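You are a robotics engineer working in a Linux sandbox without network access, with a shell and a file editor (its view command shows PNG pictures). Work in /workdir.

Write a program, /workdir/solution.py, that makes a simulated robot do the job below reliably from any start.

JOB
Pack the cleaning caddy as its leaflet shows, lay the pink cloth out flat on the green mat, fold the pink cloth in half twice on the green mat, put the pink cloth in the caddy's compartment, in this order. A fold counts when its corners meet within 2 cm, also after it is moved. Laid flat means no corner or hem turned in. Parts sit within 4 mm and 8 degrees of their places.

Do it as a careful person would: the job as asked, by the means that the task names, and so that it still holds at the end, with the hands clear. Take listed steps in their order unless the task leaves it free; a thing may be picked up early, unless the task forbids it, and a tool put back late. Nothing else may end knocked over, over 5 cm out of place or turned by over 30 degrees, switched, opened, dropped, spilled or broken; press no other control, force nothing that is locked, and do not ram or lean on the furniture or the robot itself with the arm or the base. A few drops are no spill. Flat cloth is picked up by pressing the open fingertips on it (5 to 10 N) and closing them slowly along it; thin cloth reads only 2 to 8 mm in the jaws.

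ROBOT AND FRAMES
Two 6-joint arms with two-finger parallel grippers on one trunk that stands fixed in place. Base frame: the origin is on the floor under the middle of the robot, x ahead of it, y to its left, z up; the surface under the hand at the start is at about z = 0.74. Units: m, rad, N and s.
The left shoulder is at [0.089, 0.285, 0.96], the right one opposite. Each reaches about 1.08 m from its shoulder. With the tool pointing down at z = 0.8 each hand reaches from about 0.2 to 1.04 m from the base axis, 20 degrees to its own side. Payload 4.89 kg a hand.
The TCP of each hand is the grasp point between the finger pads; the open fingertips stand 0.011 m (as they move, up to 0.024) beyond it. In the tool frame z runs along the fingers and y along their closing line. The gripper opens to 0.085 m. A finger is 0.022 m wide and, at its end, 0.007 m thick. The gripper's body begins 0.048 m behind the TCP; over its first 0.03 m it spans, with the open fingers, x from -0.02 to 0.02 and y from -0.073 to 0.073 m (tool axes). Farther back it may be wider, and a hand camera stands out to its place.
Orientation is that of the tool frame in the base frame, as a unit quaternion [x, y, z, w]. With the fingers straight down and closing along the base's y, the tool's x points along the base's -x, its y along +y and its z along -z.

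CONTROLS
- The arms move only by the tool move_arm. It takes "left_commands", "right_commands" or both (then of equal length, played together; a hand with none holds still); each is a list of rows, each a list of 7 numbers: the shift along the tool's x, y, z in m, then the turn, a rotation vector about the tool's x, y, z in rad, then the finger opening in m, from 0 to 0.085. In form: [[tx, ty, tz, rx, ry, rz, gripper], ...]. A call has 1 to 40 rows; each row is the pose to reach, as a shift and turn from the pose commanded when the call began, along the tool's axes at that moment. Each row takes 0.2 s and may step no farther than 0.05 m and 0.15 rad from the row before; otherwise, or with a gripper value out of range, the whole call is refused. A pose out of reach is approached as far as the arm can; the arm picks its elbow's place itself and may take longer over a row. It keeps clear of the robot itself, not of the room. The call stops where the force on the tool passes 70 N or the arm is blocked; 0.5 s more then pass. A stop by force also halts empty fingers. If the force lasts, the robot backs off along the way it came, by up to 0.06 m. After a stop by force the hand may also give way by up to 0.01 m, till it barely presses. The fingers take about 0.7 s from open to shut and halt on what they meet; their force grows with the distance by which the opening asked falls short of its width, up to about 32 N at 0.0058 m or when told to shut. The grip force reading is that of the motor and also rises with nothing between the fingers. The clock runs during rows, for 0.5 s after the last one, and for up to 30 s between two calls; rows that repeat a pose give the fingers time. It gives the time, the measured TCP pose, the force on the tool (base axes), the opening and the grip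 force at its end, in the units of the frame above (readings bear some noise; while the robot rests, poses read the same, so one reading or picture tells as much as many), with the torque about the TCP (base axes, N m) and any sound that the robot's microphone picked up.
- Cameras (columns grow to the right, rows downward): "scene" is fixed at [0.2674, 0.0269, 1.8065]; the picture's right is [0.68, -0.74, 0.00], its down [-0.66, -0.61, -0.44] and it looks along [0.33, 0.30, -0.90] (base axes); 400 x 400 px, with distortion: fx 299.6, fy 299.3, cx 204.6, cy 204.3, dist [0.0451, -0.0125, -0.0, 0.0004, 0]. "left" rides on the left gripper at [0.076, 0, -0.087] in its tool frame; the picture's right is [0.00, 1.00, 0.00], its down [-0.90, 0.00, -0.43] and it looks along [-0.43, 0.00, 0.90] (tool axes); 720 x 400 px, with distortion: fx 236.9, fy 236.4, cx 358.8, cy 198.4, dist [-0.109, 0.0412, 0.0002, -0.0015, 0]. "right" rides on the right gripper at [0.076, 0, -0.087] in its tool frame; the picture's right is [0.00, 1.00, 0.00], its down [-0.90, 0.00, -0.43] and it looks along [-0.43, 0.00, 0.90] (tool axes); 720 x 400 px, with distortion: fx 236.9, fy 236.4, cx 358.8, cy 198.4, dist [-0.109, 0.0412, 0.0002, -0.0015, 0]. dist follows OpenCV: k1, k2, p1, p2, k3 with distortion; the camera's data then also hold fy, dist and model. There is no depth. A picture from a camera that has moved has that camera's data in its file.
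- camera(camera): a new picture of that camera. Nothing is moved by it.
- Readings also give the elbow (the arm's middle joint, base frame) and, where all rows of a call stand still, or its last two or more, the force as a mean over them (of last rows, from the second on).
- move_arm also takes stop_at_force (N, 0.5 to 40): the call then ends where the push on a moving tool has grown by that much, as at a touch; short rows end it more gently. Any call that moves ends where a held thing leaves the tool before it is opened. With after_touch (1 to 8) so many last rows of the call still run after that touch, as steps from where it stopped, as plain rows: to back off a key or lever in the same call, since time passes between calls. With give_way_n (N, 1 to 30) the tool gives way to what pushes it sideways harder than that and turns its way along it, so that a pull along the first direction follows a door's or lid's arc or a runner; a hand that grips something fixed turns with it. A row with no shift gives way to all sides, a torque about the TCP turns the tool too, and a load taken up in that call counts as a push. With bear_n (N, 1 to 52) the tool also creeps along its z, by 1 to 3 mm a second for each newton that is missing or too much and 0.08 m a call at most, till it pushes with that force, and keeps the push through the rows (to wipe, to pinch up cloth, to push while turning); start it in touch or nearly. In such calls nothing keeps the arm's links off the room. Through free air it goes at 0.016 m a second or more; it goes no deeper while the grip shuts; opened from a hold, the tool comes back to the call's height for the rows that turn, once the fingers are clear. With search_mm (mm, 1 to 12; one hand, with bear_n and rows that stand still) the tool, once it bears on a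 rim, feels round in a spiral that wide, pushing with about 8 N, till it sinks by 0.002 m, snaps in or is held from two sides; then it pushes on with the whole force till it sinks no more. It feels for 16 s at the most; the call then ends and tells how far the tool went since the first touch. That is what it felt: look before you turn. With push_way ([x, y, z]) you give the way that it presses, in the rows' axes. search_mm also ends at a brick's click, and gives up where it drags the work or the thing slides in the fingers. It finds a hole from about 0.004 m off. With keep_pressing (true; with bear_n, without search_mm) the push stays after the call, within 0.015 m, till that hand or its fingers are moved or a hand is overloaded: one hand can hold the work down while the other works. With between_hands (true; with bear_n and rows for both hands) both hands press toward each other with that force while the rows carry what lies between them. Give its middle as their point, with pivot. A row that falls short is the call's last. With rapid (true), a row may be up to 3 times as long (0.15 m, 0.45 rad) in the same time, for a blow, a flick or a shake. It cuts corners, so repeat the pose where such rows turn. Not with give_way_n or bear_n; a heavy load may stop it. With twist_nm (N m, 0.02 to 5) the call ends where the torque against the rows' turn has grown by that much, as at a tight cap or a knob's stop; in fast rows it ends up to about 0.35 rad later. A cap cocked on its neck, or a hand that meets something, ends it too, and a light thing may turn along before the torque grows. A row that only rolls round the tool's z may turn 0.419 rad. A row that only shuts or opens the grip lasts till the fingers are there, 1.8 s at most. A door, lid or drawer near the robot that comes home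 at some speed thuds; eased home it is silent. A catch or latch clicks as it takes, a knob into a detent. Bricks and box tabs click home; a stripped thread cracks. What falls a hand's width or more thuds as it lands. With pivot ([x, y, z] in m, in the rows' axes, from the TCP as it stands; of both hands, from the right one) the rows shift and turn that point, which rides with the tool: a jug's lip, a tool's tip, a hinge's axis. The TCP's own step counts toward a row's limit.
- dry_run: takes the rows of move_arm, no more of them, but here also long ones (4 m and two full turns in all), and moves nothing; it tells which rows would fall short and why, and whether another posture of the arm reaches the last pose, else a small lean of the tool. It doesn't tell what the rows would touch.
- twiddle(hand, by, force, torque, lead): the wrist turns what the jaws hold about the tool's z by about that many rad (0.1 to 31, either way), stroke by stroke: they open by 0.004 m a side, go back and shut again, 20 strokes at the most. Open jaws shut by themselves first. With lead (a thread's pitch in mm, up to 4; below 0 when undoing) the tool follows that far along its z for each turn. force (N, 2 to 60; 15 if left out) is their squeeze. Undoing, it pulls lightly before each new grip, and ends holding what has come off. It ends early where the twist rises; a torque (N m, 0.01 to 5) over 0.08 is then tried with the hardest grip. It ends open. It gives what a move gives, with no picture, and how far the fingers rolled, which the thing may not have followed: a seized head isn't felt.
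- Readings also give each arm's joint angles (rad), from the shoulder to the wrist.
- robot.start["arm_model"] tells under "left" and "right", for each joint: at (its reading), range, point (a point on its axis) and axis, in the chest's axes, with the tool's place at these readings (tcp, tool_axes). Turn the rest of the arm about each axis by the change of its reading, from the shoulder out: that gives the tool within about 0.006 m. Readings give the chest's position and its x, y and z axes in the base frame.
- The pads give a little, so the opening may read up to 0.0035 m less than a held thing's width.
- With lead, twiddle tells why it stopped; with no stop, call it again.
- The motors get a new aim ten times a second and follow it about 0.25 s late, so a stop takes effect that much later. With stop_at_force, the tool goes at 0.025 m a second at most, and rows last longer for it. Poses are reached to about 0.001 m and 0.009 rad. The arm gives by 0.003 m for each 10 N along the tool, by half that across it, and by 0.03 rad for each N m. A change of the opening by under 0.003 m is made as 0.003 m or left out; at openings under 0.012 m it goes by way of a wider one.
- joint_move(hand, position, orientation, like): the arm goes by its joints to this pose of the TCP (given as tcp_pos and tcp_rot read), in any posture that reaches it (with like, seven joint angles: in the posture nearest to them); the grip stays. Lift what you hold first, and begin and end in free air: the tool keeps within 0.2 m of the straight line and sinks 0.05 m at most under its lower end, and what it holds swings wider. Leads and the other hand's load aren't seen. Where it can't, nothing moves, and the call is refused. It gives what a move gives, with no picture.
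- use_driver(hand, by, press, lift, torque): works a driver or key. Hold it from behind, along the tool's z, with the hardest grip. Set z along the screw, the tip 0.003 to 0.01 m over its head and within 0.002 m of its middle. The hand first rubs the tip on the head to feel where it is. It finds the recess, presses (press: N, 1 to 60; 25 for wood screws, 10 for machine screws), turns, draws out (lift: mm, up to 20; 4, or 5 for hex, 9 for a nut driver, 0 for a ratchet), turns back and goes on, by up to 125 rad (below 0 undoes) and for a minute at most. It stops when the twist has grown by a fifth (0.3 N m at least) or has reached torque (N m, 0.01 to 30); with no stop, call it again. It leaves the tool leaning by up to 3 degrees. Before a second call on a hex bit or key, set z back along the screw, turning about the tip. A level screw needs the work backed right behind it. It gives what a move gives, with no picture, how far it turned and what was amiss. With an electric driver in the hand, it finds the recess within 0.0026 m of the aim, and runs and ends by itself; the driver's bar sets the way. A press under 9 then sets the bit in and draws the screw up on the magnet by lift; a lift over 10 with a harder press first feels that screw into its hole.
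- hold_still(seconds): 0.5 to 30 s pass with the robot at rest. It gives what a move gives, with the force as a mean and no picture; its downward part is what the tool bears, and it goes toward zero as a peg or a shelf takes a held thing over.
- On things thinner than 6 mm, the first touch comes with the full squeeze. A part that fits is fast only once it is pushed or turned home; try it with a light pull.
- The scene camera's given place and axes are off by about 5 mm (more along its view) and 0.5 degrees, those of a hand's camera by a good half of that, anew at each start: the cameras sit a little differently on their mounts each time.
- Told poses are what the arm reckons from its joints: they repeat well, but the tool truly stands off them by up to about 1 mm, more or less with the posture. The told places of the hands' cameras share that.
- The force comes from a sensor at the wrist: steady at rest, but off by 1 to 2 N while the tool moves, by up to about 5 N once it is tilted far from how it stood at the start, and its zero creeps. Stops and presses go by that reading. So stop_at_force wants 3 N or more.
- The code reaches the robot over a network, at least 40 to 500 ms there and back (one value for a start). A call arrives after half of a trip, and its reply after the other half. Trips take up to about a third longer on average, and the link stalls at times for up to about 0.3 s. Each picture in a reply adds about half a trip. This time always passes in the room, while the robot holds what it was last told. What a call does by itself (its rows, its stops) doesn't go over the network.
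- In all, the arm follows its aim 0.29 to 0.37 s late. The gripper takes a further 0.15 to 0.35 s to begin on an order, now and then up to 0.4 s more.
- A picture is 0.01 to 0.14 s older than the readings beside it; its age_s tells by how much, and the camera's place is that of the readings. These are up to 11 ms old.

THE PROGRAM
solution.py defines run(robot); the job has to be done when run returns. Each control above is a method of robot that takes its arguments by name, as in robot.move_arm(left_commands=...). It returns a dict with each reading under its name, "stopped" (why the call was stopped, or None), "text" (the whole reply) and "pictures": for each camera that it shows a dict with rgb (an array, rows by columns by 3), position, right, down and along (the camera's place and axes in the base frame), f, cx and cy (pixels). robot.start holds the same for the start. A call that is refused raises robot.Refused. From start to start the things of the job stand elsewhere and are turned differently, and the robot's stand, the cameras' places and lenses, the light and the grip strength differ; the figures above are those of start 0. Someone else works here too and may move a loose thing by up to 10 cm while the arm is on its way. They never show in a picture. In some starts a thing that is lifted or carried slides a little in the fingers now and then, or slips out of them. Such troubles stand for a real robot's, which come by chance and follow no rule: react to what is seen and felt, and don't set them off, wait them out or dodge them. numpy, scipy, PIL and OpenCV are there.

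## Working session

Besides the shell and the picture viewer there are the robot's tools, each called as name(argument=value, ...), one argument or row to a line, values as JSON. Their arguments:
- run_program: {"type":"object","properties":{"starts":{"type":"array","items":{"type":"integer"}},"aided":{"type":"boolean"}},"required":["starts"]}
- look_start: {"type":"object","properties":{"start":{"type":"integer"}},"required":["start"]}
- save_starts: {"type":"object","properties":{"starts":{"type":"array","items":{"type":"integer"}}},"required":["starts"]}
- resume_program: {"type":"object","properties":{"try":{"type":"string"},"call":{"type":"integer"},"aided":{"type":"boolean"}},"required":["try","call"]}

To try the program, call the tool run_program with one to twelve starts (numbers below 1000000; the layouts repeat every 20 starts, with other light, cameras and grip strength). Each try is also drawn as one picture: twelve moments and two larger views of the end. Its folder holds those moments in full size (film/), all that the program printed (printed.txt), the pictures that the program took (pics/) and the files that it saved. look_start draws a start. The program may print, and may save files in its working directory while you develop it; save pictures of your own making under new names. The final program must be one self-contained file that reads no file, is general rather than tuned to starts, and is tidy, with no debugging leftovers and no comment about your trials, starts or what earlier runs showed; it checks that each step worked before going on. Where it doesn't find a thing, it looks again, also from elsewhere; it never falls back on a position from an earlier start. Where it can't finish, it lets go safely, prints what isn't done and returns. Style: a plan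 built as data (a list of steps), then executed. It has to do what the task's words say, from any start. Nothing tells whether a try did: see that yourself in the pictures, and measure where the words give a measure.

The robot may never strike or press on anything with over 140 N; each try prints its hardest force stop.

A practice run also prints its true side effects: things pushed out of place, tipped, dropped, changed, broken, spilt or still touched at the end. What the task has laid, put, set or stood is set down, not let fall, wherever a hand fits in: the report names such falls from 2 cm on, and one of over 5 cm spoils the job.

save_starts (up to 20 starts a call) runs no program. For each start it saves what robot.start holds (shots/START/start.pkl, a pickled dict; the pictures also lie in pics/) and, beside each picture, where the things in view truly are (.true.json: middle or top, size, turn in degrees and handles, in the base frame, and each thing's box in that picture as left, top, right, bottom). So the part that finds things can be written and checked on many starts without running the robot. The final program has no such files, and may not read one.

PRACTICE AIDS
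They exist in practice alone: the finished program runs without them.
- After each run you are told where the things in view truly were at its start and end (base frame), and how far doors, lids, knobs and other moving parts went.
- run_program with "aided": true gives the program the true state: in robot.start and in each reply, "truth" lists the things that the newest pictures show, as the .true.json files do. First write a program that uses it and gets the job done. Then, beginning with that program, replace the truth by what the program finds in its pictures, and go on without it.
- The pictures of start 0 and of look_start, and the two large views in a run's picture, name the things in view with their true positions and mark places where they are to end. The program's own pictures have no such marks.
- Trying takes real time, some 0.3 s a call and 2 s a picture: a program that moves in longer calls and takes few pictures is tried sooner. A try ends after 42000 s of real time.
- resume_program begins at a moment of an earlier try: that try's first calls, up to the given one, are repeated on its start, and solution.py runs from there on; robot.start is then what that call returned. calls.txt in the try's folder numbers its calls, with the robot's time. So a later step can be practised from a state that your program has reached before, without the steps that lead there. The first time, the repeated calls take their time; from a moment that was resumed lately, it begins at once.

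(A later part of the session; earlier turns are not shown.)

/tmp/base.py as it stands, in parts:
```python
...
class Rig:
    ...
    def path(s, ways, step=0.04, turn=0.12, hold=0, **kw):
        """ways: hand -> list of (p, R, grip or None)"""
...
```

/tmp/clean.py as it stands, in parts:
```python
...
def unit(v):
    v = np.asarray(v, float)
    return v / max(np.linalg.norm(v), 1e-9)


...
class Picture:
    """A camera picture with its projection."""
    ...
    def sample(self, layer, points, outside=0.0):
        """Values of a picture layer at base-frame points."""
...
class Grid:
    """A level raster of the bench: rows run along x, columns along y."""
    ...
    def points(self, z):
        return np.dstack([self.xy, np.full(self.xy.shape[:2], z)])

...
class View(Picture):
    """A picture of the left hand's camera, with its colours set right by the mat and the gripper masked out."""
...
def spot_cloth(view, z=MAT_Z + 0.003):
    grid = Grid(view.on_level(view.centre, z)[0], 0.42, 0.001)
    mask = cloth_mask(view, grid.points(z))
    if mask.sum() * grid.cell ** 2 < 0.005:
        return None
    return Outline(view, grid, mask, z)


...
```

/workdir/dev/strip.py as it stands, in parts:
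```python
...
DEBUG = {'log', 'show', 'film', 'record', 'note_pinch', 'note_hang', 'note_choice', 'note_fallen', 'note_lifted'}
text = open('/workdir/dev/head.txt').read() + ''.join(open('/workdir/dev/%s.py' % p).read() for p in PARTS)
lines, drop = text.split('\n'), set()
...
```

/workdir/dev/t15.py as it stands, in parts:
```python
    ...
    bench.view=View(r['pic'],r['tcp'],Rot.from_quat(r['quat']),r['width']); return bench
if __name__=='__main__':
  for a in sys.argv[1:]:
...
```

run_program(
  starts=[801,802,803,807,808,816,817,819,800,809,815,804],
  aided=false,
)

```text
start 801: the program ran to its end; ended at 716 s after 288 calls; force stops 0; side effects: none; picture: runs/056_start801/film.png
truly, at the start (base frame, m): alcohol bottle middle [0.556, 0.574, 0.789], turned -53.0 degrees; contact cleaner can middle [0.526, 0.287, 0.792], turned 127.0 degrees; swab tube middle [0.489, 0.531, 0.785], turned -112.0 degrees; flux pen middle [0.533, 0.389, 0.799], turned -90.0 degrees; grease pot middle [0.519, 0.069, 0.765], turned -143.0 degrees; solder tube middle [0.729, 0.187, 0.783], turned 54.0 degrees; pink cloth middle [0.771, -0.018, 0.759], its own corners [[0.732, -0.047, 0.741], [0.704, 0.018, 0.761], [0.694, -0.006, 0.764], [0.894, -0.104, 0.754]], 24% lying open; green mat top [0.798, -0.012, 0.74], turned 90.0 degrees; caddy's compartment top [0.71, 0.373, 0.745], turned 90.0 degrees; direction contact pad middle [0.523, -0.25, 0.75], turned -90.0 degrees; cleaning caddy middle [0.71, 0.435, 0.755], turned -90.0 degrees; button contact pad middle [0.523, -0.325, 0.75], turned -90.0 degrees; front shell middle [0.613, -0.315, 0.752], turned -90.0 degrees; direction key middle [0.713, -0.265, 0.747], turned -90.0 degrees; menu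 key middle [0.773, -0.215, 0.747], turned -90.0 degrees; menu key middle [0.773, -0.265, 0.747], turned -90.0 degrees
truly, at the end (base frame, m): alcohol bottle middle [0.776, 0.565, 0.794], turned -62.0 degrees; contact cleaner can middle [0.776, 0.506, 0.797], turned 127.0 degrees; swab tube middle [0.711, 0.565, 0.79], turned -112.0 degrees; flux pen middle [0.711, 0.507, 0.804], turned -90.0 degrees; grease pot middle [0.644, 0.565, 0.77], turned -143.0 degrees; solder tube middle [0.644, 0.507, 0.788], turned 57.0 degrees; pink cloth middle [0.704, 0.381, 0.75], its own corners [[0.629, 0.311, 0.747], [0.628, 0.319, 0.749], [0.636, 0.315, 0.751], [0.634, 0.309, 0.746]], 26% lying open; green mat top [0.798, -0.012, 0.74], turned 90.0 degrees; caddy's compartment top [0.71, 0.373, 0.745], turned 90.0 degrees; button contact pad middle [0.523, -0.325, 0.75], turned -90.0 degrees; direction contact pad middle [0.523, -0.25, 0.75], turned -90.0 degrees; menu contact pad middle [0.523, -0.395, 0.75], turned -90.0 degrees; front shell middle [0.613, -0.315, 0.752], turned -90.0 degrees; pad circuit board middle [0.523, -0.53, 0.753], turned -90.0 degrees; back shell middle [0.613, -0.52, 0.748], turned -90.0 degrees; cleaning caddy middle [0.71, 0.435, 0.755], turned -90.0 degrees
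Could not fold the cloth in half again: the fold is not neat.
Done.

start 802: the program ran to its end; ended at 575 s after 248 calls; force stops 0; side effects: none; picture: runs/056_start802/film.png
truly, at the start (base frame, m): alcohol bottle middle [0.548, 0.44, 0.789], turned -34.0 degrees; contact cleaner can middle [0.542, 0.143, 0.792], turned -163.0 degrees; swab tube middle [0.501, 0.555, 0.785], turned -142.0 degrees; flux pen middle [0.533, 0.389, 0.799], turned -90.0 degrees; grease pot middle [0.53, 0.285, 0.765], turned -97.0 degrees; solder tube middle [0.477, 0.499, 0.783], turned 143.0 degrees; pink cloth middle [0.769, 0.061, 0.759], its own corners [[0.75, 0.043, 0.741], [0.699, 0.087, 0.757], [0.684, 0.059, 0.756], [0.891, -0.023, 0.742]], 24% lying open; green mat top [0.798, -0.012, 0.74], turned 90.0 degrees; caddy's compartment top [0.71, 0.373, 0.745], turned 90.0 degrees; direction contact pad middle [0.523, -0.25, 0.75], turned -90.0 degrees; menu key middle [0.773, -0.215, 0.747], turned -90.0 degrees; direction key middle [0.713, -0.265, 0.747], turned -90.0 degrees; front shell middle [0.613, -0.315, 0.752], turned -90.0 degrees; button contact pad middle [0.523, -0.325, 0.75], turned -90.0 degrees; menu key middle [0.773, -0.265, 0.747], turned -90.0 degrees; cleaning caddy middle [0.71, 0.435, 0.755], turned -90.0 degrees
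truly, at the end (base frame, m): alcohol bottle middle [0.775, 0.566, 0.794], turned -84.0 degrees; contact cleaner can middle [0.775, 0.507, 0.797], turned -162.0 degrees; swab tube middle [0.709, 0.566, 0.79], turned -142.0 degrees; flux pen middle [0.709, 0.508, 0.804], turned -90.0 degrees; grease pot middle [0.643, 0.567, 0.77], turned -97.0 degrees; solder tube middle [0.643, 0.508, 0.788], turned 143.0 degrees; pink cloth middle [0.708, 0.378, 0.752], its own corners [[0.641, 0.305, 0.748], [0.651, 0.304, 0.754], [0.652, 0.293, 0.754], [0.64, 0.307, 0.747]], 25% lying open; green mat top [0.798, -0.012, 0.74], turned 90.0 degrees; caddy's compartment top [0.709, 0.374, 0.745], turned 90.0 degrees; button contact pad middle [0.523, -0.325, 0.75], turned -90.0 degrees; direction contact pad middle [0.523, -0.25, 0.75], turned -90.0 degrees; menu contact pad middle [0.523, -0.395, 0.75], turned -90.0 degrees; front shell middle [0.613, -0.315, 0.752], turned -90.0 degrees; pad circuit board middle [0.523, -0.53, 0.753], turned -90.0 degrees; back shell middle [0.613, -0.52, 0.748], turned -90.0 degrees; cleaning caddy middle [0.709, 0.436, 0.755], turned -90.0 degrees
Done.

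start 803: the program ran to its end; ended at 510 s after 230 calls; force stops 0; side effects: none; picture: runs/056_start803/film.png
truly, at the start (base frame, m): alcohol bottle middle [0.509, 0.174, 0.789], turned -70.0 degrees; contact cleaner can middle [0.55, 0.06, 0.792], turned -107.0 degrees; swab tube middle [0.492, 0.515, 0.785], turned 155.0 degrees; flux pen middle [0.483, 0.339, 0.799], turned -90.0 degrees; grease pot middle [0.446, 0.113, 0.765], turned -7.0 degrees; solder tube middle [0.448, 0.266, 0.783], turned -85.0 degrees; pink cloth middle [0.635, -0.038, 0.762], its own corners [[0.591, -0.067, 0.741], [0.586, 0.031, 0.758], [0.577, 0.021, 0.761], [0.727, -0.13, 0.741]], 23% lying open; green mat top [0.748, -0.062, 0.74], turned 90.0 degrees; caddy's compartment top [0.66, 0.323, 0.745], turned 90.0 degrees; direction contact pad middle [0.473, -0.3, 0.75], turned -90.0 degrees; direction key middle [0.663, -0.315, 0.747], turned -90.0 degrees; menu key middle [0.723, -0.265, 0.747], turned -90.0 degrees; front shell middle [0.563, -0.365, 0.752], turned -90.0 degrees; menu key middle [0.723, -0.315, 0.747], turned -90.0 degrees; button contact pad middle [0.473, -0.375, 0.75], turned -90.0 degrees; cleaning caddy middle [0.66, 0.385, 0.755], turned -90.0 degrees
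truly, at the end (base frame, m): alcohol bottle middle [0.725, 0.515, 0.794], turned -70.0 degrees; contact cleaner can middle [0.725, 0.457, 0.797], turned -106.0 degrees; swab tube middle [0.659, 0.514, 0.79], turned 155.0 degrees; flux pen middle [0.659, 0.457, 0.804], turned -90.0 degrees; grease pot middle [0.593, 0.515, 0.77], turned -7.0 degrees; solder tube middle [0.593, 0.457, 0.788], turned -85.0 degrees; pink cloth middle [0.659, 0.335, 0.752], its own corners [[0.577, 0.291, 0.747], [0.586, 0.261, 0.747], [0.586, 0.263, 0.749], [0.616, 0.259, 0.755]], 25% lying open; green mat top [0.748, -0.062, 0.74], turned 90.0 degrees; caddy's compartment top [0.66, 0.323, 0.745], turned 90.0 degrees; button contact pad middle [0.473, -0.375, 0.75], turned -90.0 degrees; direction contact pad middle [0.473, -0.3, 0.75], turned -90.0 degrees; menu contact pad middle [0.473, -0.445, 0.75], turned -90.0 degrees; front shell middle [0.563, -0.365, 0.752], turned -90.0 degrees; pad circuit board middle [0.473, -0.58, 0.753], turned -90.0 degrees; back shell middle [0.563, -0.57, 0.748], turned -90.0 degrees; cleaning caddy middle [0.66, 0.385, 0.755], turned -90.0 degrees
Done.

start 807: the program ran to its end; ended at 1014 s after 359 calls; force stops 0; side effects: none; picture: runs/056_start807/film.png
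truly, at the start (base frame, m): alcohol bottle middle [0.602, 0.647, 0.789], turned 172.0 degrees; contact cleaner can middle [0.536, 0.36, 0.792], turned -118.0 degrees; swab tube middle [0.522, 0.45, 0.785], turned 53.0 degrees; flux pen middle [0.583, 0.439, 0.799], turned -90.0 degrees; grease pot middle [0.773, 0.217, 0.765], turned -49.0 degrees; solder tube middle [0.549, 0.534, 0.783], turned -107.0 degrees; pink cloth middle [0.816, 0.102, 0.758], its own corners [[0.789, 0.066, 0.741], [0.746, 0.118, 0.758], [0.727, 0.102, 0.757], [0.958, 0.046, 0.749]], 24% lying open; green mat top [0.848, 0.038, 0.74], turned 90.0 degrees; caddy's compartment top [0.76, 0.423, 0.745], turned 90.0 degrees; direction contact pad middle [0.573, -0.2, 0.75], turned -90.0 degrees; button contact pad middle [0.573, -0.275, 0.75], turned -90.0 degrees; front shell middle [0.663, -0.265, 0.752], turned -90.0 degrees; cleaning caddy middle [0.76, 0.485, 0.755], turned -90.0 degrees; direction key middle [0.763, -0.215, 0.747], turned -90.0 degrees; menu contact pad middle [0.573, -0.345, 0.75], turned -90.0 degrees; menu key middle [0.823, -0.165, 0.747], turned -90.0 degrees
truly, at the end (base frame, m): alcohol bottle middle [0.827, 0.616, 0.794], turned 172.0 degrees; contact cleaner can middle [0.827, 0.558, 0.797], turned -119.0 degrees; swab tube middle [0.762, 0.615, 0.79], turned 53.0 degrees; flux pen middle [0.644, 0.547, 0.748], turned 174.0 degrees; grease pot middle [0.773, 0.217, 0.765], turned -49.0 degrees; solder tube middle [0.549, 0.534, 0.783], turned -107.0 degrees; pink cloth middle [0.816, 0.102, 0.758], its own corners [[0.789, 0.066, 0.741], [0.746, 0.118, 0.758], [0.727, 0.102, 0.757], [0.958, 0.046, 0.749]], 24% lying open; green mat top [0.848, 0.038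, 0.74], turned 90.0 degrees; caddy's compartment top [0.761, 0.424, 0.745], turned 90.0 degrees; cleaning caddy middle [0.761, 0.486, 0.755], turned -90.0 degrees; button contact pad middle [0.573, -0.275, 0.75], turned -90.0 degrees; menu contact pad middle [0.573, -0.345, 0.75], turned -90.0 degrees; direction contact pad middle [0.573, -0.2, 0.75], turned -90.0 degrees; pad circuit board middle [0.573, -0.48, 0.753], turned -90.0 degrees; front shell middle [0.663, -0.265, 0.752], turned -90.0 degrees; back shell middle [0.663, -0.47, 0.748], turned -90.0 degrees
Could not pack the flux pen: stopped in row 6 (left hand): the held thing left the tool; the commanded pose is now the measured one.
Could not pack the flux pen: no clear way for the left hand.
Could not pack the flux pen: no clear way for the left hand.
Could not pack the flux pen: no clear way for the left hand.
Could not pack the flux pen: no clear way for the left hand.
Could not pack the flux pen: no clear way for the left hand.
Could not pack the flux pen: no clear way for the left hand.
Could not pack the flux pen: no clear way for the left hand.
Not done: pack the flux pen; pack the grease pot; pack the solder tube; find room for the cloth; lay the cloth out flat; fold the cloth in half; fold the cloth in half again; put the cloth in the compartment.

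start 808: the program ran to its end; ended at 1962 s after 651 calls; force stops 0; side effects: none; picture: runs/056_start808/film.png
truly, at the start (base frame, m): alcohol bottle middle [0.616, 0.55, 0.789], turned -111.0 degrees; contact cleaner can middle [0.581, 0.486, 0.792], turned -78.0 degrees; swab tube middle [0.553, 0.601, 0.785], turned 54.0 degrees; flux pen middle [0.583, 0.439, 0.799], turned -90.0 degrees; grease pot middle [0.593, 0.316, 0.765], turned 77.0 degrees; solder tube middle [0.572, 0.384, 0.783], turned -136.0 degrees; pink cloth middle [0.782, 0.135, 0.761], its own corners [[0.77, 0.103, 0.741], [0.706, 0.165, 0.767], [0.747, 0.08, 0.788], [0.889, 0.091, 0.743]], 22% lying open; green mat top [0.848, 0.038, 0.74], turned 90.0 degrees; caddy's compartment top [0.76, 0.423, 0.745], turned 90.0 degrees; direction contact pad middle [0.573, -0.2, 0.75], turned -90.0 degrees; button contact pad middle [0.573, -0.275, 0.75], turned -90.0 degrees; front shell middle [0.663, -0.265, 0.752], turned -90.0 degrees; direction key middle [0.763, -0.215, 0.747], turned -90.0 degrees; menu key middle [0.823, -0.165, 0.747], turned -90.0 degrees; cleaning caddy middle [0.76, 0.485, 0.755], turned -90.0 degrees; menu key middle [0.823, -0.215, 0.747], turned -90.0 degrees
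truly, at the end (base frame, m): alcohol bottle middle [0.826, 0.614, 0.794], turned 169.0 degrees; contact cleaner can middle [0.825, 0.557, 0.797], turned -78.0 degrees; swab tube middle [0.76, 0.614, 0.79], turned 55.0 degrees; flux pen middle [0.76, 0.557, 0.804], turned -90.0 degrees; grease pot middle [0.693, 0.615, 0.77], turned 77.0 degrees; solder tube middle [0.693, 0.556, 0.788], turned -136.0 degrees; pink cloth middle [0.762, 0.426, 0.752], its own corners [[0.694, 0.346, 0.749], [0.691, 0.362, 0.746], [0.688, 0.361, 0.749], [0.703, 0.361, 0.763]], 25% lying open; green mat top [0.848, 0.038, 0.74], turned 90.0 degrees; caddy's compartment top [0.76, 0.423, 0.745], turned 90.0 degrees; button contact pad middle [0.573, -0.275, 0.75], turned -90.0 degrees; direction contact pad middle [0.573, -0.2, 0.75], turned -90.0 degrees; menu contact pad middle [0.573, -0.345, 0.75], turned -90.0 degrees; front shell middle [0.663, -0.265, 0.752], turned -90.0 degrees; pad circuit board middle [0.573, -0.48, 0.753], turned -90.0 degrees; back shell middle [0.663, -0.47, 0.748], turned -90.0 degrees
Could not lay the cloth out flat: the cloth does not come to lie flat.
Could not fold the cloth in half again: the fold is not neat.
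Could not fold the cloth in half again: the fold is not neat.
Done.

start 816: the program ran to its end; ended at 469 s after 200 calls; force stops 0; side effects: none; picture: runs/056_start816/film.png
truly, at the start (base frame, m): alcohol bottle middle [0.589, 0.635, 0.789], turned -89.0 degrees; contact cleaner can middle [0.599, 0.329, 0.792], turned -8.0 degrees; swab tube middle [0.548, 0.551, 0.785], turned -55.0 degrees; flux pen middle [0.583, 0.439, 0.799], turned -90.0 degrees; grease pot middle [0.568, 0.231, 0.765], turned -76.0 degrees; solder tube middle [0.605, 0.528, 0.783], turned -90.0 degrees; pink cloth middle [0.804, 0.134, 0.758], its own corners [[0.777, 0.094, 0.741], [0.73, 0.143, 0.758], [0.716, 0.135, 0.759], [0.937, 0.071, 0.748]], 24% lying open; green mat top [0.848, 0.038, 0.74], turned 90.0 degrees; caddy's compartment top [0.76, 0.423, 0.745], turned 90.0 degrees; direction contact pad middle [0.573, -0.2, 0.75], turned -90.0 degrees; button contact pad middle [0.573, -0.275, 0.75], turned -90.0 degrees; front shell middle [0.663, -0.265, 0.752], turned -90.0 degrees; direction key middle [0.763, -0.215, 0.747], turned -90.0 degrees; cleaning caddy middle [0.76, 0.485, 0.755], turned -90.0 degrees
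truly, at the end (base frame, m): alcohol bottle middle [0.826, 0.616, 0.794], turned -69.0 degrees; contact cleaner can middle [0.825, 0.557, 0.797], turned -8.0 degrees; swab tube middle [0.759, 0.615, 0.79], turned -55.0 degrees; flux pen middle [0.76, 0.557, 0.804], turned -90.0 degrees; grease pot middle [0.694, 0.615, 0.77], turned -75.0 degrees; solder tube middle [0.693, 0.557, 0.788], turned -89.0 degrees; pink cloth middle [0.761, 0.428, 0.751], its own corners [[0.692, 0.351, 0.746], [0.692, 0.357, 0.749], [0.699, 0.355, 0.755], [0.699, 0.348, 0.746]], 26% lying open; green mat top [0.848, 0.038, 0.74], turned 90.0 degrees; caddy's compartment top [0.76, 0.423, 0.745], turned 90.0 degrees; button contact pad middle [0.573, -0.275, 0.75], turned -90.0 degrees; direction contact pad middle [0.573, -0.2, 0.75], turned -90.0 degrees; menu contact pad middle [0.573, -0.345, 0.75], turned -90.0 degrees; front shell middle [0.663, -0.265, 0.752], turned -90.0 degrees; pad circuit board middle [0.573, -0.48, 0.753], turned -90.0 degrees; back shell middle [0.663, -0.47, 0.748], turned -90.0 degrees
Done.

start 817: the program ran to its end; ended at 508 s after 205 calls; force stops 0; side effects: none; picture: runs/056_start817/film.png
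truly, at the start (base frame, m): alcohol bottle middle [0.514, 0.523, 0.789], turned 158.0 degrees; contact cleaner can middle [0.659, 0.212, 0.792], turned -179.0 degrees; swab tube middle [0.486, 0.6, 0.785], turned -145.0 degrees; flux pen middle [0.483, 0.389, 0.799], turned -90.0 degrees; grease pot middle [0.492, 0.449, 0.765], turned -7.0 degrees; solder tube middle [0.451, 0.533, 0.783], turned 69.0 degrees; pink cloth middle [0.628, 0.013, 0.761], its own corners [[0.616, -0.022, 0.741], [0.543, 0.026, 0.757], [0.552, 0.04, 0.769], [0.78, 0.011, 0.741]], 25% lying open; green mat top [0.748, -0.012, 0.74], turned 90.0 degrees; caddy's compartment top [0.66, 0.373, 0.745], turned 90.0 degrees; cleaning caddy middle [0.66, 0.435, 0.755], turned -90.0 degrees; direction contact pad middle [0.473, -0.25, 0.75], turned -90.0 degrees; menu key middle [0.723, -0.215, 0.747], turned -90.0 degrees; direction key middle [0.663, -0.265, 0.747], turned -90.0 degrees
truly, at the end (base frame, m): alcohol bottle middle [0.725, 0.564, 0.794], turned 138.0 degrees; contact cleaner can middle [0.725, 0.506, 0.797], turned -179.0 degrees; swab tube middle [0.659, 0.564, 0.79], turned -165.0 degrees; flux pen middle [0.659, 0.506, 0.804], turned -90.0 degrees; grease pot middle [0.593, 0.564, 0.77], turned -6.0 degrees; solder tube middle [0.594, 0.506, 0.788], turned 70.0 degrees; pink cloth middle [0.656, 0.374, 0.751], its own corners [[0.586, 0.303, 0.748], [0.582, 0.304, 0.746], [0.596, 0.291, 0.746], [0.602, 0.301, 0.753]], 27% lying open; green mat top [0.748, -0.012, 0.74], turned 90.0 degrees; caddy's compartment top [0.66, 0.373, 0.745], turned 90.0 degrees; button contact pad middle [0.473, -0.325, 0.75], turned -90.0 degrees; direction contact pad middle [0.473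, -0.25, 0.75], turned -90.0 degrees; menu contact pad middle [0.473, -0.395, 0.75], turned -90.0 degrees; front shell middle [0.563, -0.315, 0.752], turned -90.0 degrees; pad circuit board middle [0.473, -0.53, 0.753], turned -90.0 degrees; back shell middle [0.563, -0.52, 0.748], turned -90.0 degrees; cleaning caddy middle [0.66, 0.435, 0.755], turned -90.0 degrees
Done.

start 819: the program ran to its end; ended at 510 s after 213 calls; force stops 0; side effects: none; picture: runs/056_start819/film.png
truly, at the start (base frame, m): alcohol bottle middle [0.504, 0.42, 0.789], turned -70.0 degrees; contact cleaner can middle [0.488, 0.181, 0.792], turned -43.0 degrees; swab tube middle [0.46, 0.535, 0.785], turned 162.0 degrees; flux pen middle [0.483, 0.339, 0.799], turned -90.0 degrees; grease pot middle [0.463, 0.277, 0.765], turned -107.0 degrees; solder tube middle [0.44, 0.449, 0.783], turned -91.0 degrees; pink cloth middle [0.655, -0.044, 0.758], its own corners [[0.617, -0.074, 0.741], [0.6, 0.005, 0.75], [0.568, -0.04, 0.752], [0.794, -0.105, 0.753]], 25% lying open; green mat top [0.748, -0.062, 0.74], turned 90.0 degrees; caddy's compartment top [0.66, 0.323, 0.745], turned 90.0 degrees; cleaning caddy middle [0.66, 0.385, 0.755], turned -90.0 degrees; direction contact pad middle [0.473, -0.3, 0.75], turned -90.0 degrees; menu key middle [0.723, -0.265, 0.747], turned -90.0 degrees; direction key middle [0.663, -0.315, 0.747], turned -90.0 degrees; leaflet middle [0.886, 0.23, 0.873], turned -91.0 degrees
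truly, at the end (base frame, m): alcohol bottle middle [0.723, 0.515, 0.794], turned -151.0 degrees; contact cleaner can middle [0.724, 0.457, 0.797], turned -42.0 degrees; swab tube middle [0.657, 0.515, 0.79], turned 152.0 degrees; flux pen middle [0.658, 0.457, 0.804], turned -90.0 degrees; grease pot middle [0.592, 0.515, 0.77], turned -109.0 degrees; solder tube middle [0.591, 0.457, 0.788], turned -91.0 degrees; pink cloth middle [0.656, 0.329, 0.75], its own corners [[0.585, 0.257, 0.748], [0.583, 0.264, 0.748], [0.589, 0.262, 0.752], [0.592, 0.253, 0.746]], 26% lying open; green mat top [0.748, -0.062, 0.74], turned 90.0 degrees; caddy's compartment top [0.659, 0.323, 0.745], turned 90.0 degrees; button contact pad middle [0.473, -0.375, 0.75], turned -90.0 degrees; direction contact pad middle [0.473, -0.3, 0.75], turned -90.0 degrees; menu contact pad middle [0.473, -0.445, 0.75], turned -90.0 degrees; front shell middle [0.563, -0.365, 0.752], turned -90.0 degrees; pad circuit board middle [0.473, -0.58, 0.753], turned -90.0 degrees; back shell middle [0.563, -0.57, 0.748], turned -90.0 degrees; cleaning caddy middle [0.659, 0.385, 0.755], turned -90.0 degrees
Done.

start 800: the program ran to its end; ended at 1004 s after 379 calls; force stops 0; side effects: none; picture: runs/056_start800/film.png
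truly, at the start (base frame, m): alcohol bottle middle [0.468, 0.598, 0.789], turned -179.0 degrees; contact cleaner can middle [0.588, 0.187, 0.792], turned 20.0 degrees; swab tube middle [0.496, 0.525, 0.785], turned 4.0 degrees; flux pen middle [0.533, 0.389, 0.799], turned -90.0 degrees; grease pot middle [0.545, 0.267, 0.765], turned 113.0 degrees; solder tube middle [0.561, 0.494, 0.783], turned -114.0 degrees; pink cloth middle [0.78, 0.014, 0.76], its own corners [[0.758, -0.008, 0.741], [0.719, 0.051, 0.759], [0.707, 0.01, 0.761], [0.876, -0.089, 0.741]], 24% lying open; caddy's compartment top [0.71, 0.373, 0.745], turned 90.0 degrees; cleaning caddy middle [0.71, 0.435, 0.755], turned -90.0 degrees; direction contact pad middle [0.523, -0.25, 0.75], turned -90.0 degrees; direction key middle [0.713, -0.265, 0.747], turned -90.0 degrees; menu key middle [0.773, -0.215, 0.747], turned -90.0 degrees; front shell middle [0.613, -0.315, 0.752], turned -90.0 degrees; button contact pad middle [0.523, -0.325, 0.75], turned -90.0 degrees; menu key middle [0.773, -0.265, 0.747], turned -90.0 degrees
truly, at the end (base frame, m): alcohol bottle middle [0.775, 0.565, 0.794], turned -169.0 degrees; contact cleaner can middle [0.775, 0.507, 0.797], turned 20.0 degrees; swab tube middle [0.71, 0.565, 0.79], turned 5.0 degrees; flux pen middle [0.71, 0.507, 0.804], turned -90.0 degrees; grease pot middle [0.643, 0.566, 0.77], turned 113.0 degrees; solder tube middle [0.644, 0.508, 0.788], turned -114.0 degrees; pink cloth middle [0.711, 0.375, 0.75], its own corners [[0.652, 0.297, 0.758], [0.641, 0.306, 0.754], [0.646, 0.301, 0.752], [0.653, 0.298, 0.751]], 25% lying open; green mat top [0.798, -0.012, 0.74], turned 90.0 degrees; caddy's compartment top [0.71, 0.373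, 0.745], turned 90.0 degrees; button contact pad middle [0.523, -0.325, 0.75], turned -90.0 degrees; direction contact pad middle [0.523, -0.25, 0.75], turned -90.0 degrees; menu contact pad middle [0.523, -0.395, 0.75], turned -90.0 degrees; front shell middle [0.613, -0.315, 0.752], turned -90.0 degrees; pad circuit board middle [0.523, -0.53, 0.753], turned -90.0 degrees; back shell middle [0.613, -0.52, 0.748], turned -90.0 degrees; cleaning caddy middle [0.71, 0.435, 0.755], turned -90.0 degrees
Could not fold the cloth in half again: the fold is not neat.
Done.

start 809: the program ran to its end; ended at 971 s after 338 calls; force stops 0; side effects: none; picture: runs/056_start809/film.png
truly, at the start (base frame, m): alcohol bottle middle [0.485, 0.375, 0.789], turned -51.0 degrees; contact cleaner can middle [0.429, 0.465, 0.792], turned 169.0 degrees; swab tube middle [0.512, 0.679, 0.785], turned -27.0 degrees; flux pen middle [0.483, 0.489, 0.799], turned -90.0 degrees; grease pot middle [0.491, 0.178, 0.765], turned 18.0 degrees; solder tube middle [0.594, 0.23, 0.783], turned 138.0 degrees; pink cloth middle [0.726, 0.088, 0.758], its own corners [[0.699, 0.07, 0.741], [0.664, 0.127, 0.769], [0.653, 0.106, 0.769], [0.847, 0.001, 0.743]], 25% lying open; green mat top [0.748, 0.088, 0.74], turned 90.0 degrees; caddy's compartment top [0.66, 0.473, 0.745], turned 90.0 degrees; cleaning caddy middle [0.66, 0.535, 0.755], turned -90.0 degrees; direction contact pad middle [0.473, -0.15, 0.75], turned -90.0 degrees; menu key middle [0.723, -0.115, 0.747], turned -90.0 degrees; leaflet middle [0.933, 0.488, 0.873], turned -81.0 degrees; direction key middle [0.663, -0.165, 0.747], turned -90.0 degrees; front shell middle [0.563, -0.215, 0.752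], turned -90.0 degrees; menu key middle [0.723, -0.165, 0.747], turned -90.0 degrees
truly, at the end (base frame, m): alcohol bottle middle [0.725, 0.666, 0.794], turned -51.0 degrees; contact cleaner can middle [0.725, 0.608, 0.797], turned 170.0 degrees; swab tube middle [0.659, 0.666, 0.79], turned -27.0 degrees; flux pen middle [0.659, 0.608, 0.804], turned -91.0 degrees; grease pot middle [0.593, 0.666, 0.77], turned 18.0 degrees; solder tube middle [0.593, 0.609, 0.788], turned 138.0 degrees; pink cloth middle [0.662, 0.477, 0.75], its own corners [[0.603, 0.404, 0.761], [0.599, 0.402, 0.746], [0.594, 0.404, 0.747], [0.592, 0.406, 0.748]], 25% lying open; green mat top [0.748, 0.088, 0.74], turned 90.0 degrees; caddy's compartment top [0.659, 0.474, 0.745], turned 90.0 degrees; button contact pad middle [0.473, -0.225, 0.75], turned -90.0 degrees; direction contact pad middle [0.473, -0.15, 0.75], turned -90.0 degrees; menu contact pad middle [0.473, -0.295, 0.75], turned -90.0 degrees; front shell middle [0.563, -0.215, 0.752], turned -90.0 degrees; pad circuit board middle [0.473, -0.43, 0.753], turned -90.0 degrees; back shell middle [0.563, -0.42, 0.748], turned -90.0 degrees; cleaning caddy middle [0.659, 0.536, 0.755], turned -90.0 degrees
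Could not lay the cloth out flat: the cloth does not come to lie flat.
Done.

start 815: the program ran to its end; ended at 632 s after 263 calls; force stops 0; side effects: none; picture: runs/056_start815/film.png
truly, at the start (base frame, m): alcohol bottle middle [0.533, 0.404, 0.789], turned -107.0 degrees; contact cleaner can middle [0.67, 0.143, 0.792], turned -36.0 degrees; swab tube middle [0.49, 0.501, 0.785], turned -173.0 degrees; flux pen middle [0.533, 0.339, 0.799], turned -90.0 degrees; grease pot middle [0.554, 0.236, 0.765], turned -174.0 degrees; solder tube middle [0.551, 0.066, 0.783], turned -163.0 degrees; pink cloth middle [0.74, -0.042, 0.758], its own corners [[0.708, -0.084, 0.741], [0.679, -0.009, 0.766], [0.704, -0.073, 0.785], [0.832, -0.131, 0.741]], 24% lying open; green mat top [0.798, -0.062, 0.74], turned 90.0 degrees; caddy's compartment top [0.71, 0.323, 0.745], turned 90.0 degrees; cleaning caddy middle [0.71, 0.385, 0.755], turned -90.0 degrees; direction contact pad middle [0.523, -0.3, 0.75], turned -90.0 degrees; leaflet middle [1.002, 0.342, 0.873], turned -97.0 degrees; direction key middle [0.713, -0.315, 0.747], turned -90.0 degrees; front shell middle [0.613, -0.365, 0.752], turned -90.0 degrees; button contact pad middle [0.523, -0.375, 0.75], turned -90.0 degrees
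truly, at the end (base frame, m): alcohol bottle middle [0.777, 0.516, 0.794], turned -157.0 degrees; contact cleaner can middle [0.776, 0.457, 0.797], turned -33.0 degrees; swab tube middle [0.71, 0.515, 0.79], turned -173.0 degrees; flux pen middle [0.71, 0.457, 0.804], turned -97.0 degrees; grease pot middle [0.644, 0.516, 0.77], turned -174.0 degrees; solder tube middle [0.644, 0.457, 0.788], turned -162.0 degrees; pink cloth middle [0.704, 0.334, 0.751], its own corners [[0.628, 0.271, 0.749], [0.628, 0.265, 0.747], [0.631, 0.261, 0.746], [0.64, 0.27, 0.751]], 26% lying open; green mat top [0.798, -0.062, 0.74], turned 90.0 degrees; caddy's compartment top [0.71, 0.323, 0.745], turned 90.0 degrees; button contact pad middle [0.523, -0.375, 0.75], turned -90.0 degrees; direction contact pad middle [0.523, -0.3, 0.75], turned -90.0 degrees; menu contact pad middle [0.523, -0.445, 0.75], turned -90.0 degrees; front shell middle [0.613, -0.365, 0.752], turned -90.0 degrees; pad circuit board middle [0.523, -0.58, 0.753], turned -90.0 degrees; back shell middle [0.613, -0.57, 0.748], turned -90.0 degrees; cleaning caddy middle [0.71, 0.385, 0.755], turned -90.0 degrees
Done.

start 804: the program ran to its end; ended at 665 s after 267 calls; force stops 0; side effects: none; picture: runs/056_start804/film.png
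truly, at the start (base frame, m): alcohol bottle middle [0.559, 0.608, 0.789], turned 175.0 degrees; contact cleaner can middle [0.557, 0.214, 0.792], turned 102.0 degrees; swab tube middle [0.552, 0.507, 0.785], turned -143.0 degrees; flux pen middle [0.533, 0.439, 0.799], turned -90.0 degrees; grease pot middle [0.47, 0.279, 0.765], turned -25.0 degrees; solder tube middle [0.494, 0.394, 0.783], turned 7.0 degrees; pink cloth middle [0.723, 0.134, 0.76], its own corners [[0.692, 0.104, 0.741], [0.652, 0.162, 0.764], [0.644, 0.14, 0.766], [0.844, 0.056, 0.741]], 24% lying open; green mat top [0.798, 0.038, 0.74], turned 90.0 degrees; caddy's compartment top [0.71, 0.423, 0.745], turned 90.0 degrees; cleaning caddy middle [0.71, 0.485, 0.755], turned -90.0 degrees; direction contact pad middle [0.523, -0.2, 0.75], turned -90.0 degrees; direction key middle [0.713, -0.215, 0.747], turned -90.0 degrees; menu key middle [0.773, -0.165, 0.747], turned -90.0 degrees; front shell middle [0.613, -0.265, 0.752], turned -90.0 degrees; button contact pad middle [0.523, -0.275, 0.75], turned -90.0 degrees; menu key middle [0.773, -0.215, 0.747], turned -90.0 degrees
truly, at the end (base frame, m): alcohol bottle middle [0.776, 0.615, 0.794], turned 175.0 degrees; contact cleaner can middle [0.775, 0.557, 0.797], turned 102.0 degrees; swab tube middle [0.71, 0.614, 0.79], turned -143.0 degrees; flux pen middle [0.709, 0.557, 0.804], turned -90.0 degrees; grease pot middle [0.644, 0.616, 0.77], turned -24.0 degrees; solder tube middle [0.643, 0.557, 0.788], turned 7.0 degrees; pink cloth middle [0.706, 0.429, 0.75], its own corners [[0.639, 0.359, 0.752], [0.642, 0.352, 0.746], [0.637, 0.355, 0.747], [0.635, 0.363, 0.75]], 26% lying open; green mat top [0.798, 0.038, 0.74], turned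 90.0 degrees; caddy's compartment top [0.71, 0.423, 0.745], turned 90.0 degrees; button contact pad middle [0.523, -0.275, 0.75], turned -90.0 degrees; direction contact pad middle [0.523, -0.2, 0.75], turned -90.0 degrees; menu contact pad middle [0.523, -0.345, 0.75], turned -90.0 degrees; front shell middle [0.613, -0.265, 0.752], turned -90.0 degrees; pad circuit board middle [0.523, -0.48, 0.753], turned -90.0 degrees; back shell middle [0.613, -0.47, 0.748], turned -90.0 degrees; cleaning caddy middle [0.71, 0.485, 0.755], turned -90.0 degrees
Done.
```

```bash
cd /workdir; cp solution.py dev/clean_056.py; ls runs/056_start803 runs/056_start803/pics | head -80; cat > dev/gaps.py <<'EOF'
import sys, json, re, numpy as np, itertools, glob
def gaps(c):
    c=np.array(c); 
    d3=max(np.linalg.norm(a-b) for a,b in itertools.combinations(c,2))
    d2=max(np.linalg.norm((a-b)[:2]) for a,b in itertools.combinations(c,2))
    return round(1000*d3),round(1000*d2)
C={801:[[0.629, 0.311, 0.747], [0.628, 0.319, 0.749], [0.636, 0.315, 0.751], [0.634, 0.309, 0.746]],
802:[[0.641, 0.305, 0.748], [0.651, 0.304, 0.754], [0.652, 0.293, 0.754], [0.64, 0.307, 0.747]],
803:[[0.577, 0.291, 0.747], [0.586, 0.261, 0.747], [0.586, 0.263, 0.749], [0.616, 0.259, 0.755]],
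808:[[0.694, 0.346, 0.749], [0.691, 0.362, 0.746], [0.688, 0.361, 0.749], [0.703, 0.361, 0.763]],
816:[[0.692, 0.351, 0.746], [0.692, 0.357, 0.749], [0.699, 0.355, 0.755], [0.699, 0.348, 0.746]],
817:[[0.586, 0.303, 0.748], [0.582, 0.304, 0.746], [0.596, 0.291, 0.746], [0.602, 0.301, 0.753]],
819:[[0.585, 0.257, 0.748], [0.583, 0.264, 0.748], [0.589, 0.262, 0.752], [0.592, 0.253, 0.746]],
800:[[0.652, 0.297, 0.758], [0.641, 0.306, 0.754], [0.646, 0.301, 0.752], [0.653, 0.298, 0.751]],
809:[[0.603, 0.404, 0.761], [0.599, 0.402, 0.746], [0.594, 0.404, 0.747], [0.592, 0.406, 0.748]],
815:[[0.628, 0.271, 0.749], [0.628, 0.265, 0.747], [0.631, 0.261, 0.746], [0.64, 0.27, 0.751]],
804:[[0.639, 0.359, 0.752], [0.642, 0.352, 0.746], [0.637, 0.355, 0.747], [0.635, 0.363, 0.75]]}
for k,v in C.items(): print(k,gaps(v))
EOF
python3 dev/gaps.py
```

```text
runs/056_start803:
calls.txt
film
film.png
pics
printed.txt
solution.py

runs/056_start803/pics:
000_left.json
000_left.png
000_right.json
000_right.png
000_scene.json
000_scene.png
002_left.json
002_left.png
004_left.json
004_left.png
007_left.json
007_left.png
010_left.json
010_left.png
014_left.json
014_left.png
018_left.json
018_left.png
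023_left.json
023_left.png
027_left.json
027_left.png
033_left.json
033_left.png
037_left.json
037_left.png
046_left.json
046_left.png
051_left.json
051_left.png
055_left.json
055_left.png
060_left.json
060_left.png
066_left.json
066_left.png
071_left.json
071_left.png
075_left.json
075_left.png
080_left.json
080_left.png
084_left.json
084_left.png
092_left.json
092_left.png
098_left.json
098_left.png
101_left.json
101_left.png
106_left.json
106_left.png
112_left.json
112_left.png
117_left.json
117_left.png
120_left.json
120_left.png
126_left.json
126_left.png
132_left.json
132_left.png
137_left.json
137_left.png
140_left.json
140_left.png
144_left.json
144_left.png
147_left.json
147_left.png
154_left.json
801 (12, 12)
802 (20, 18)
803 (51, 50)
808 (22, 17)
816 (12, 11)
817 (21, 20)
819 (14, 14)
800 (15, 14)
809 (17, 11)
815 (14, 13)
804 (14, 13)
```

```bash
cd /workdir; for s in 803 802 808 817; do ls runs/056_start$s/pics/*left.png | tail -7 | tr '\n' ' '; echo; done; cat dev/mont.py; tail -45 runs/056_start803/calls.txt | cut -c1-200
```

```text
runs/056_start803/pics/227_left.png runs/056_start803/pics/229_left.png runs/056_start803/pics/238_left.png runs/056_start803/pics/249_left.png runs/056_start803/pics/256_left.png runs/056_start803/pics/258_left.png runs/056_start803/pics/269_left.png 
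runs/056_start802/pics/249_left.png runs/056_start802/pics/251_left.png runs/056_start802/pics/260_left.png runs/056_start802/pics/271_left.png runs/056_start802/pics/278_left.png runs/056_start802/pics/280_left.png runs/056_start802/pics/291_left.png 
runs/056_start808/pics/676_left.png runs/056_start808/pics/679_left.png runs/056_start808/pics/687_left.png runs/056_start808/pics/697_left.png runs/056_start808/pics/703_left.png runs/056_start808/pics/705_left.png runs/056_start808/pics/716_left.png 
runs/056_start817/pics/204_left.png runs/056_start817/pics/206_left.png runs/056_start817/pics/215_left.png runs/056_start817/pics/227_left.png runs/056_start817/pics/233_left.png runs/056_start817/pics/236_left.png runs/056_start817/pics/247_left.png 
import sys,glob,cv2,numpy as np,os
# usage: mont.py rundir [cols] [scale] [first] [last] [filter]
d=sys.argv[1]; cols=int(sys.argv[2]) if len(sys.argv)>2 else 3; sc=float(sys.argv[3]) if len(sys.argv)>3 else 0.9
fs=sorted(f for f in glob.glob(d+'/pics/*.png') if not os.path.basename(f).startswith('000'))
if len(sys.argv)>6: fs=[f for f in fs if sys.argv[6] in os.path.basename(f)]
if len(sys.argv)>5: fs=fs[int(sys.argv[4]):int(sys.argv[5]) or None]
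ims=[]
for f in fs:
    im=cv2.imread(f)
    if 'scene' not in f: im=cv2.rotate(im,cv2.ROTATE_180)
    t=np.zeros((400,720,3),np.uint8); t[:,:im.shape[1]]=im
    cv2.putText(t,os.path.basename(f),(5,390),0,0.7,(0,255,255),2); ims.append(t)
while len(ims)%cols: ims.append(np.zeros_like(ims[0]))
cv2.imwrite('/workdir/my/a.png',cv2.resize(np.vstack([np.hstack(ims[i:i+cols]) for i in range(0,len(ims),cols)]),None,fx=sc,fy=sc,interpolation=cv2.INTER_AREA))
186 392.4 s move_arm
187 393.7 s move_arm
188 397.7 s move_arm
189 397.8 s camera
190 400.1 s move_arm
191 400.1 s camera
192 402.2 s move_arm
193 402.3 s camera
194 406.7 s move_arm
195 419.2 s move_arm
196 423.3 s move_arm
197 427.6 s move_arm
198 429.1 s move_arm
199 430.1 s move_arm
200 434.1 s move_arm
201 434.2 s camera
202 438.5 s move_arm
203 440.0 s move_arm
204 448.9 s move_arm
205 451.0 s move_arm
206 454.9 s move_arm
207 457.8 s move_arm
208 459.3 s move_arm
209 460.4 s move_arm
210 465.2 s move_arm
211 465.2 s camera
212 468.6 s move_arm
213 469.9 s move_arm
214 473.1 s move_arm
215 474.4 s move_arm
216 478.2 s move_arm
217 478.2 s camera
218 481.5 s move_arm
219 481.6 s camera
220 484.9 s move_arm
221 493.5 s move_arm
222 495.0 s move_arm
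223 497.9 s move_arm
224 500.4 s move_arm
225 502.2 s move_arm
226 503.6 s move_arm
227 504.7 s move_arm
228 507.1 s move_arm
229 507.2 s camera
230 510.4 s move_arm
```

View /workdir/runs/056_start803/film.png

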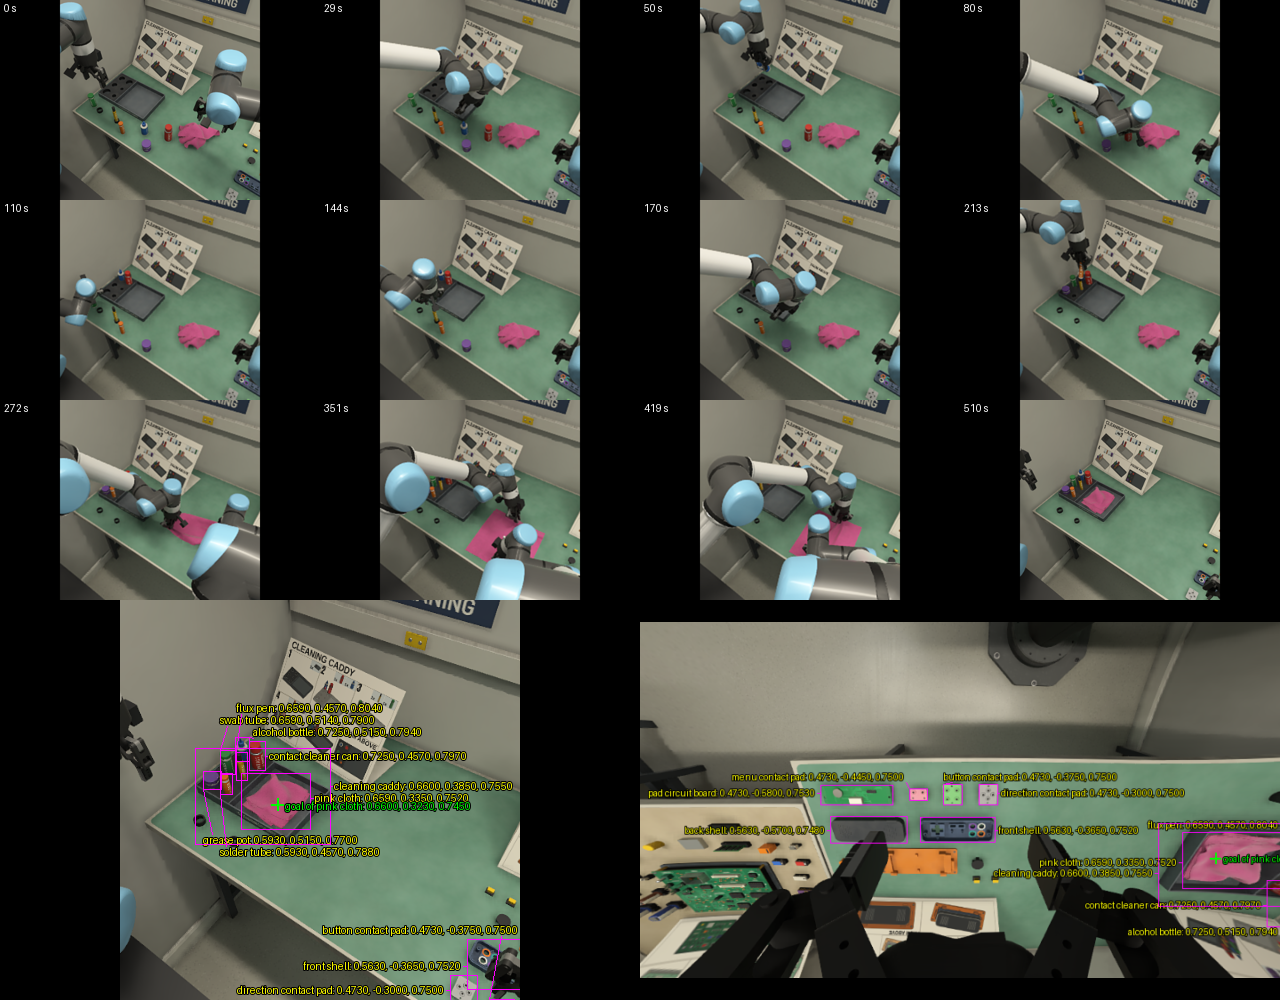

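```bash
cd /workdir; cat > dev/tops.py <<'EOF'
"""Top views (rectified) of the cloth in the given pictures."""
import sys, json, glob, cv2, numpy as np
sys.path.insert(0,'/workdir/dev'); sys.path.insert(0,'/workdir')
import importlib.util
spec=importlib.util.spec_from_file_location('S','/workdir/dev/clean_056.py'); S=importlib.util.module_from_spec(spec); spec.loader.exec_module(S)
def load(f):
    d=json.load(open(f[:-4]+'.json')); d['rgb']=cv2.imread(f)[...,::-1].copy(); return d
def view(f):
    d=load(f); p=S.Picture(d)
    ax=p.axes; # tool axes
    y=ax[:,0]; x=-0.9*ax[:,1]-0.43*ax[:,2]; x=S.unit(x-y*(x@y)); z=np.cross(x,y)
    R=S.Rot.from_matrix(np.array([x,y,z]).T); tcp=p.position-R.apply(S.CAMERA)
    return S.View(d,tcp,R,0.085)
def top(f,half=0.115,z=0.748,cell=0.0005):
    v=view(f); o=S.spot_cloth(v,z)
    g=S.Grid(o.middle,half,cell); im=v.sample(v.rgb.astype(np.float32),g.points(z))
    im=np.clip(im*255/np.percentile(im[...,0],99.5),0,255).astype(np.uint8)[::-1,::-1,::-1].copy()
    cv2.putText(im,f.split('/')[-3][-3:]+' '+f.split('/')[-1][:3],(5,20),0,0.6,(0,255,255),2)
    return im
if __name__=='__main__':
    rows=[]
    for d in sys.argv[2:]:
        fs=sorted(glob.glob(d+'/pics/*left.png'))
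        rows.append(np.hstack([top(fs[int(i)],0.17 if int(i)<=-5 else 0.115,cell=(0.17 if int(i)<=-5 else 0.115)/220)[:440,:440] for i in sys.argv[1].split(',')]))
    cv2.imwrite('/workdir/my/a.png',np.vstack(rows))
EOF
python3 dev/tops.py " -5,-4,-2,-1" runs/056_start803 runs/056_start802 runs/056_start808 runs/056_start817
```

```text
(no output)
```

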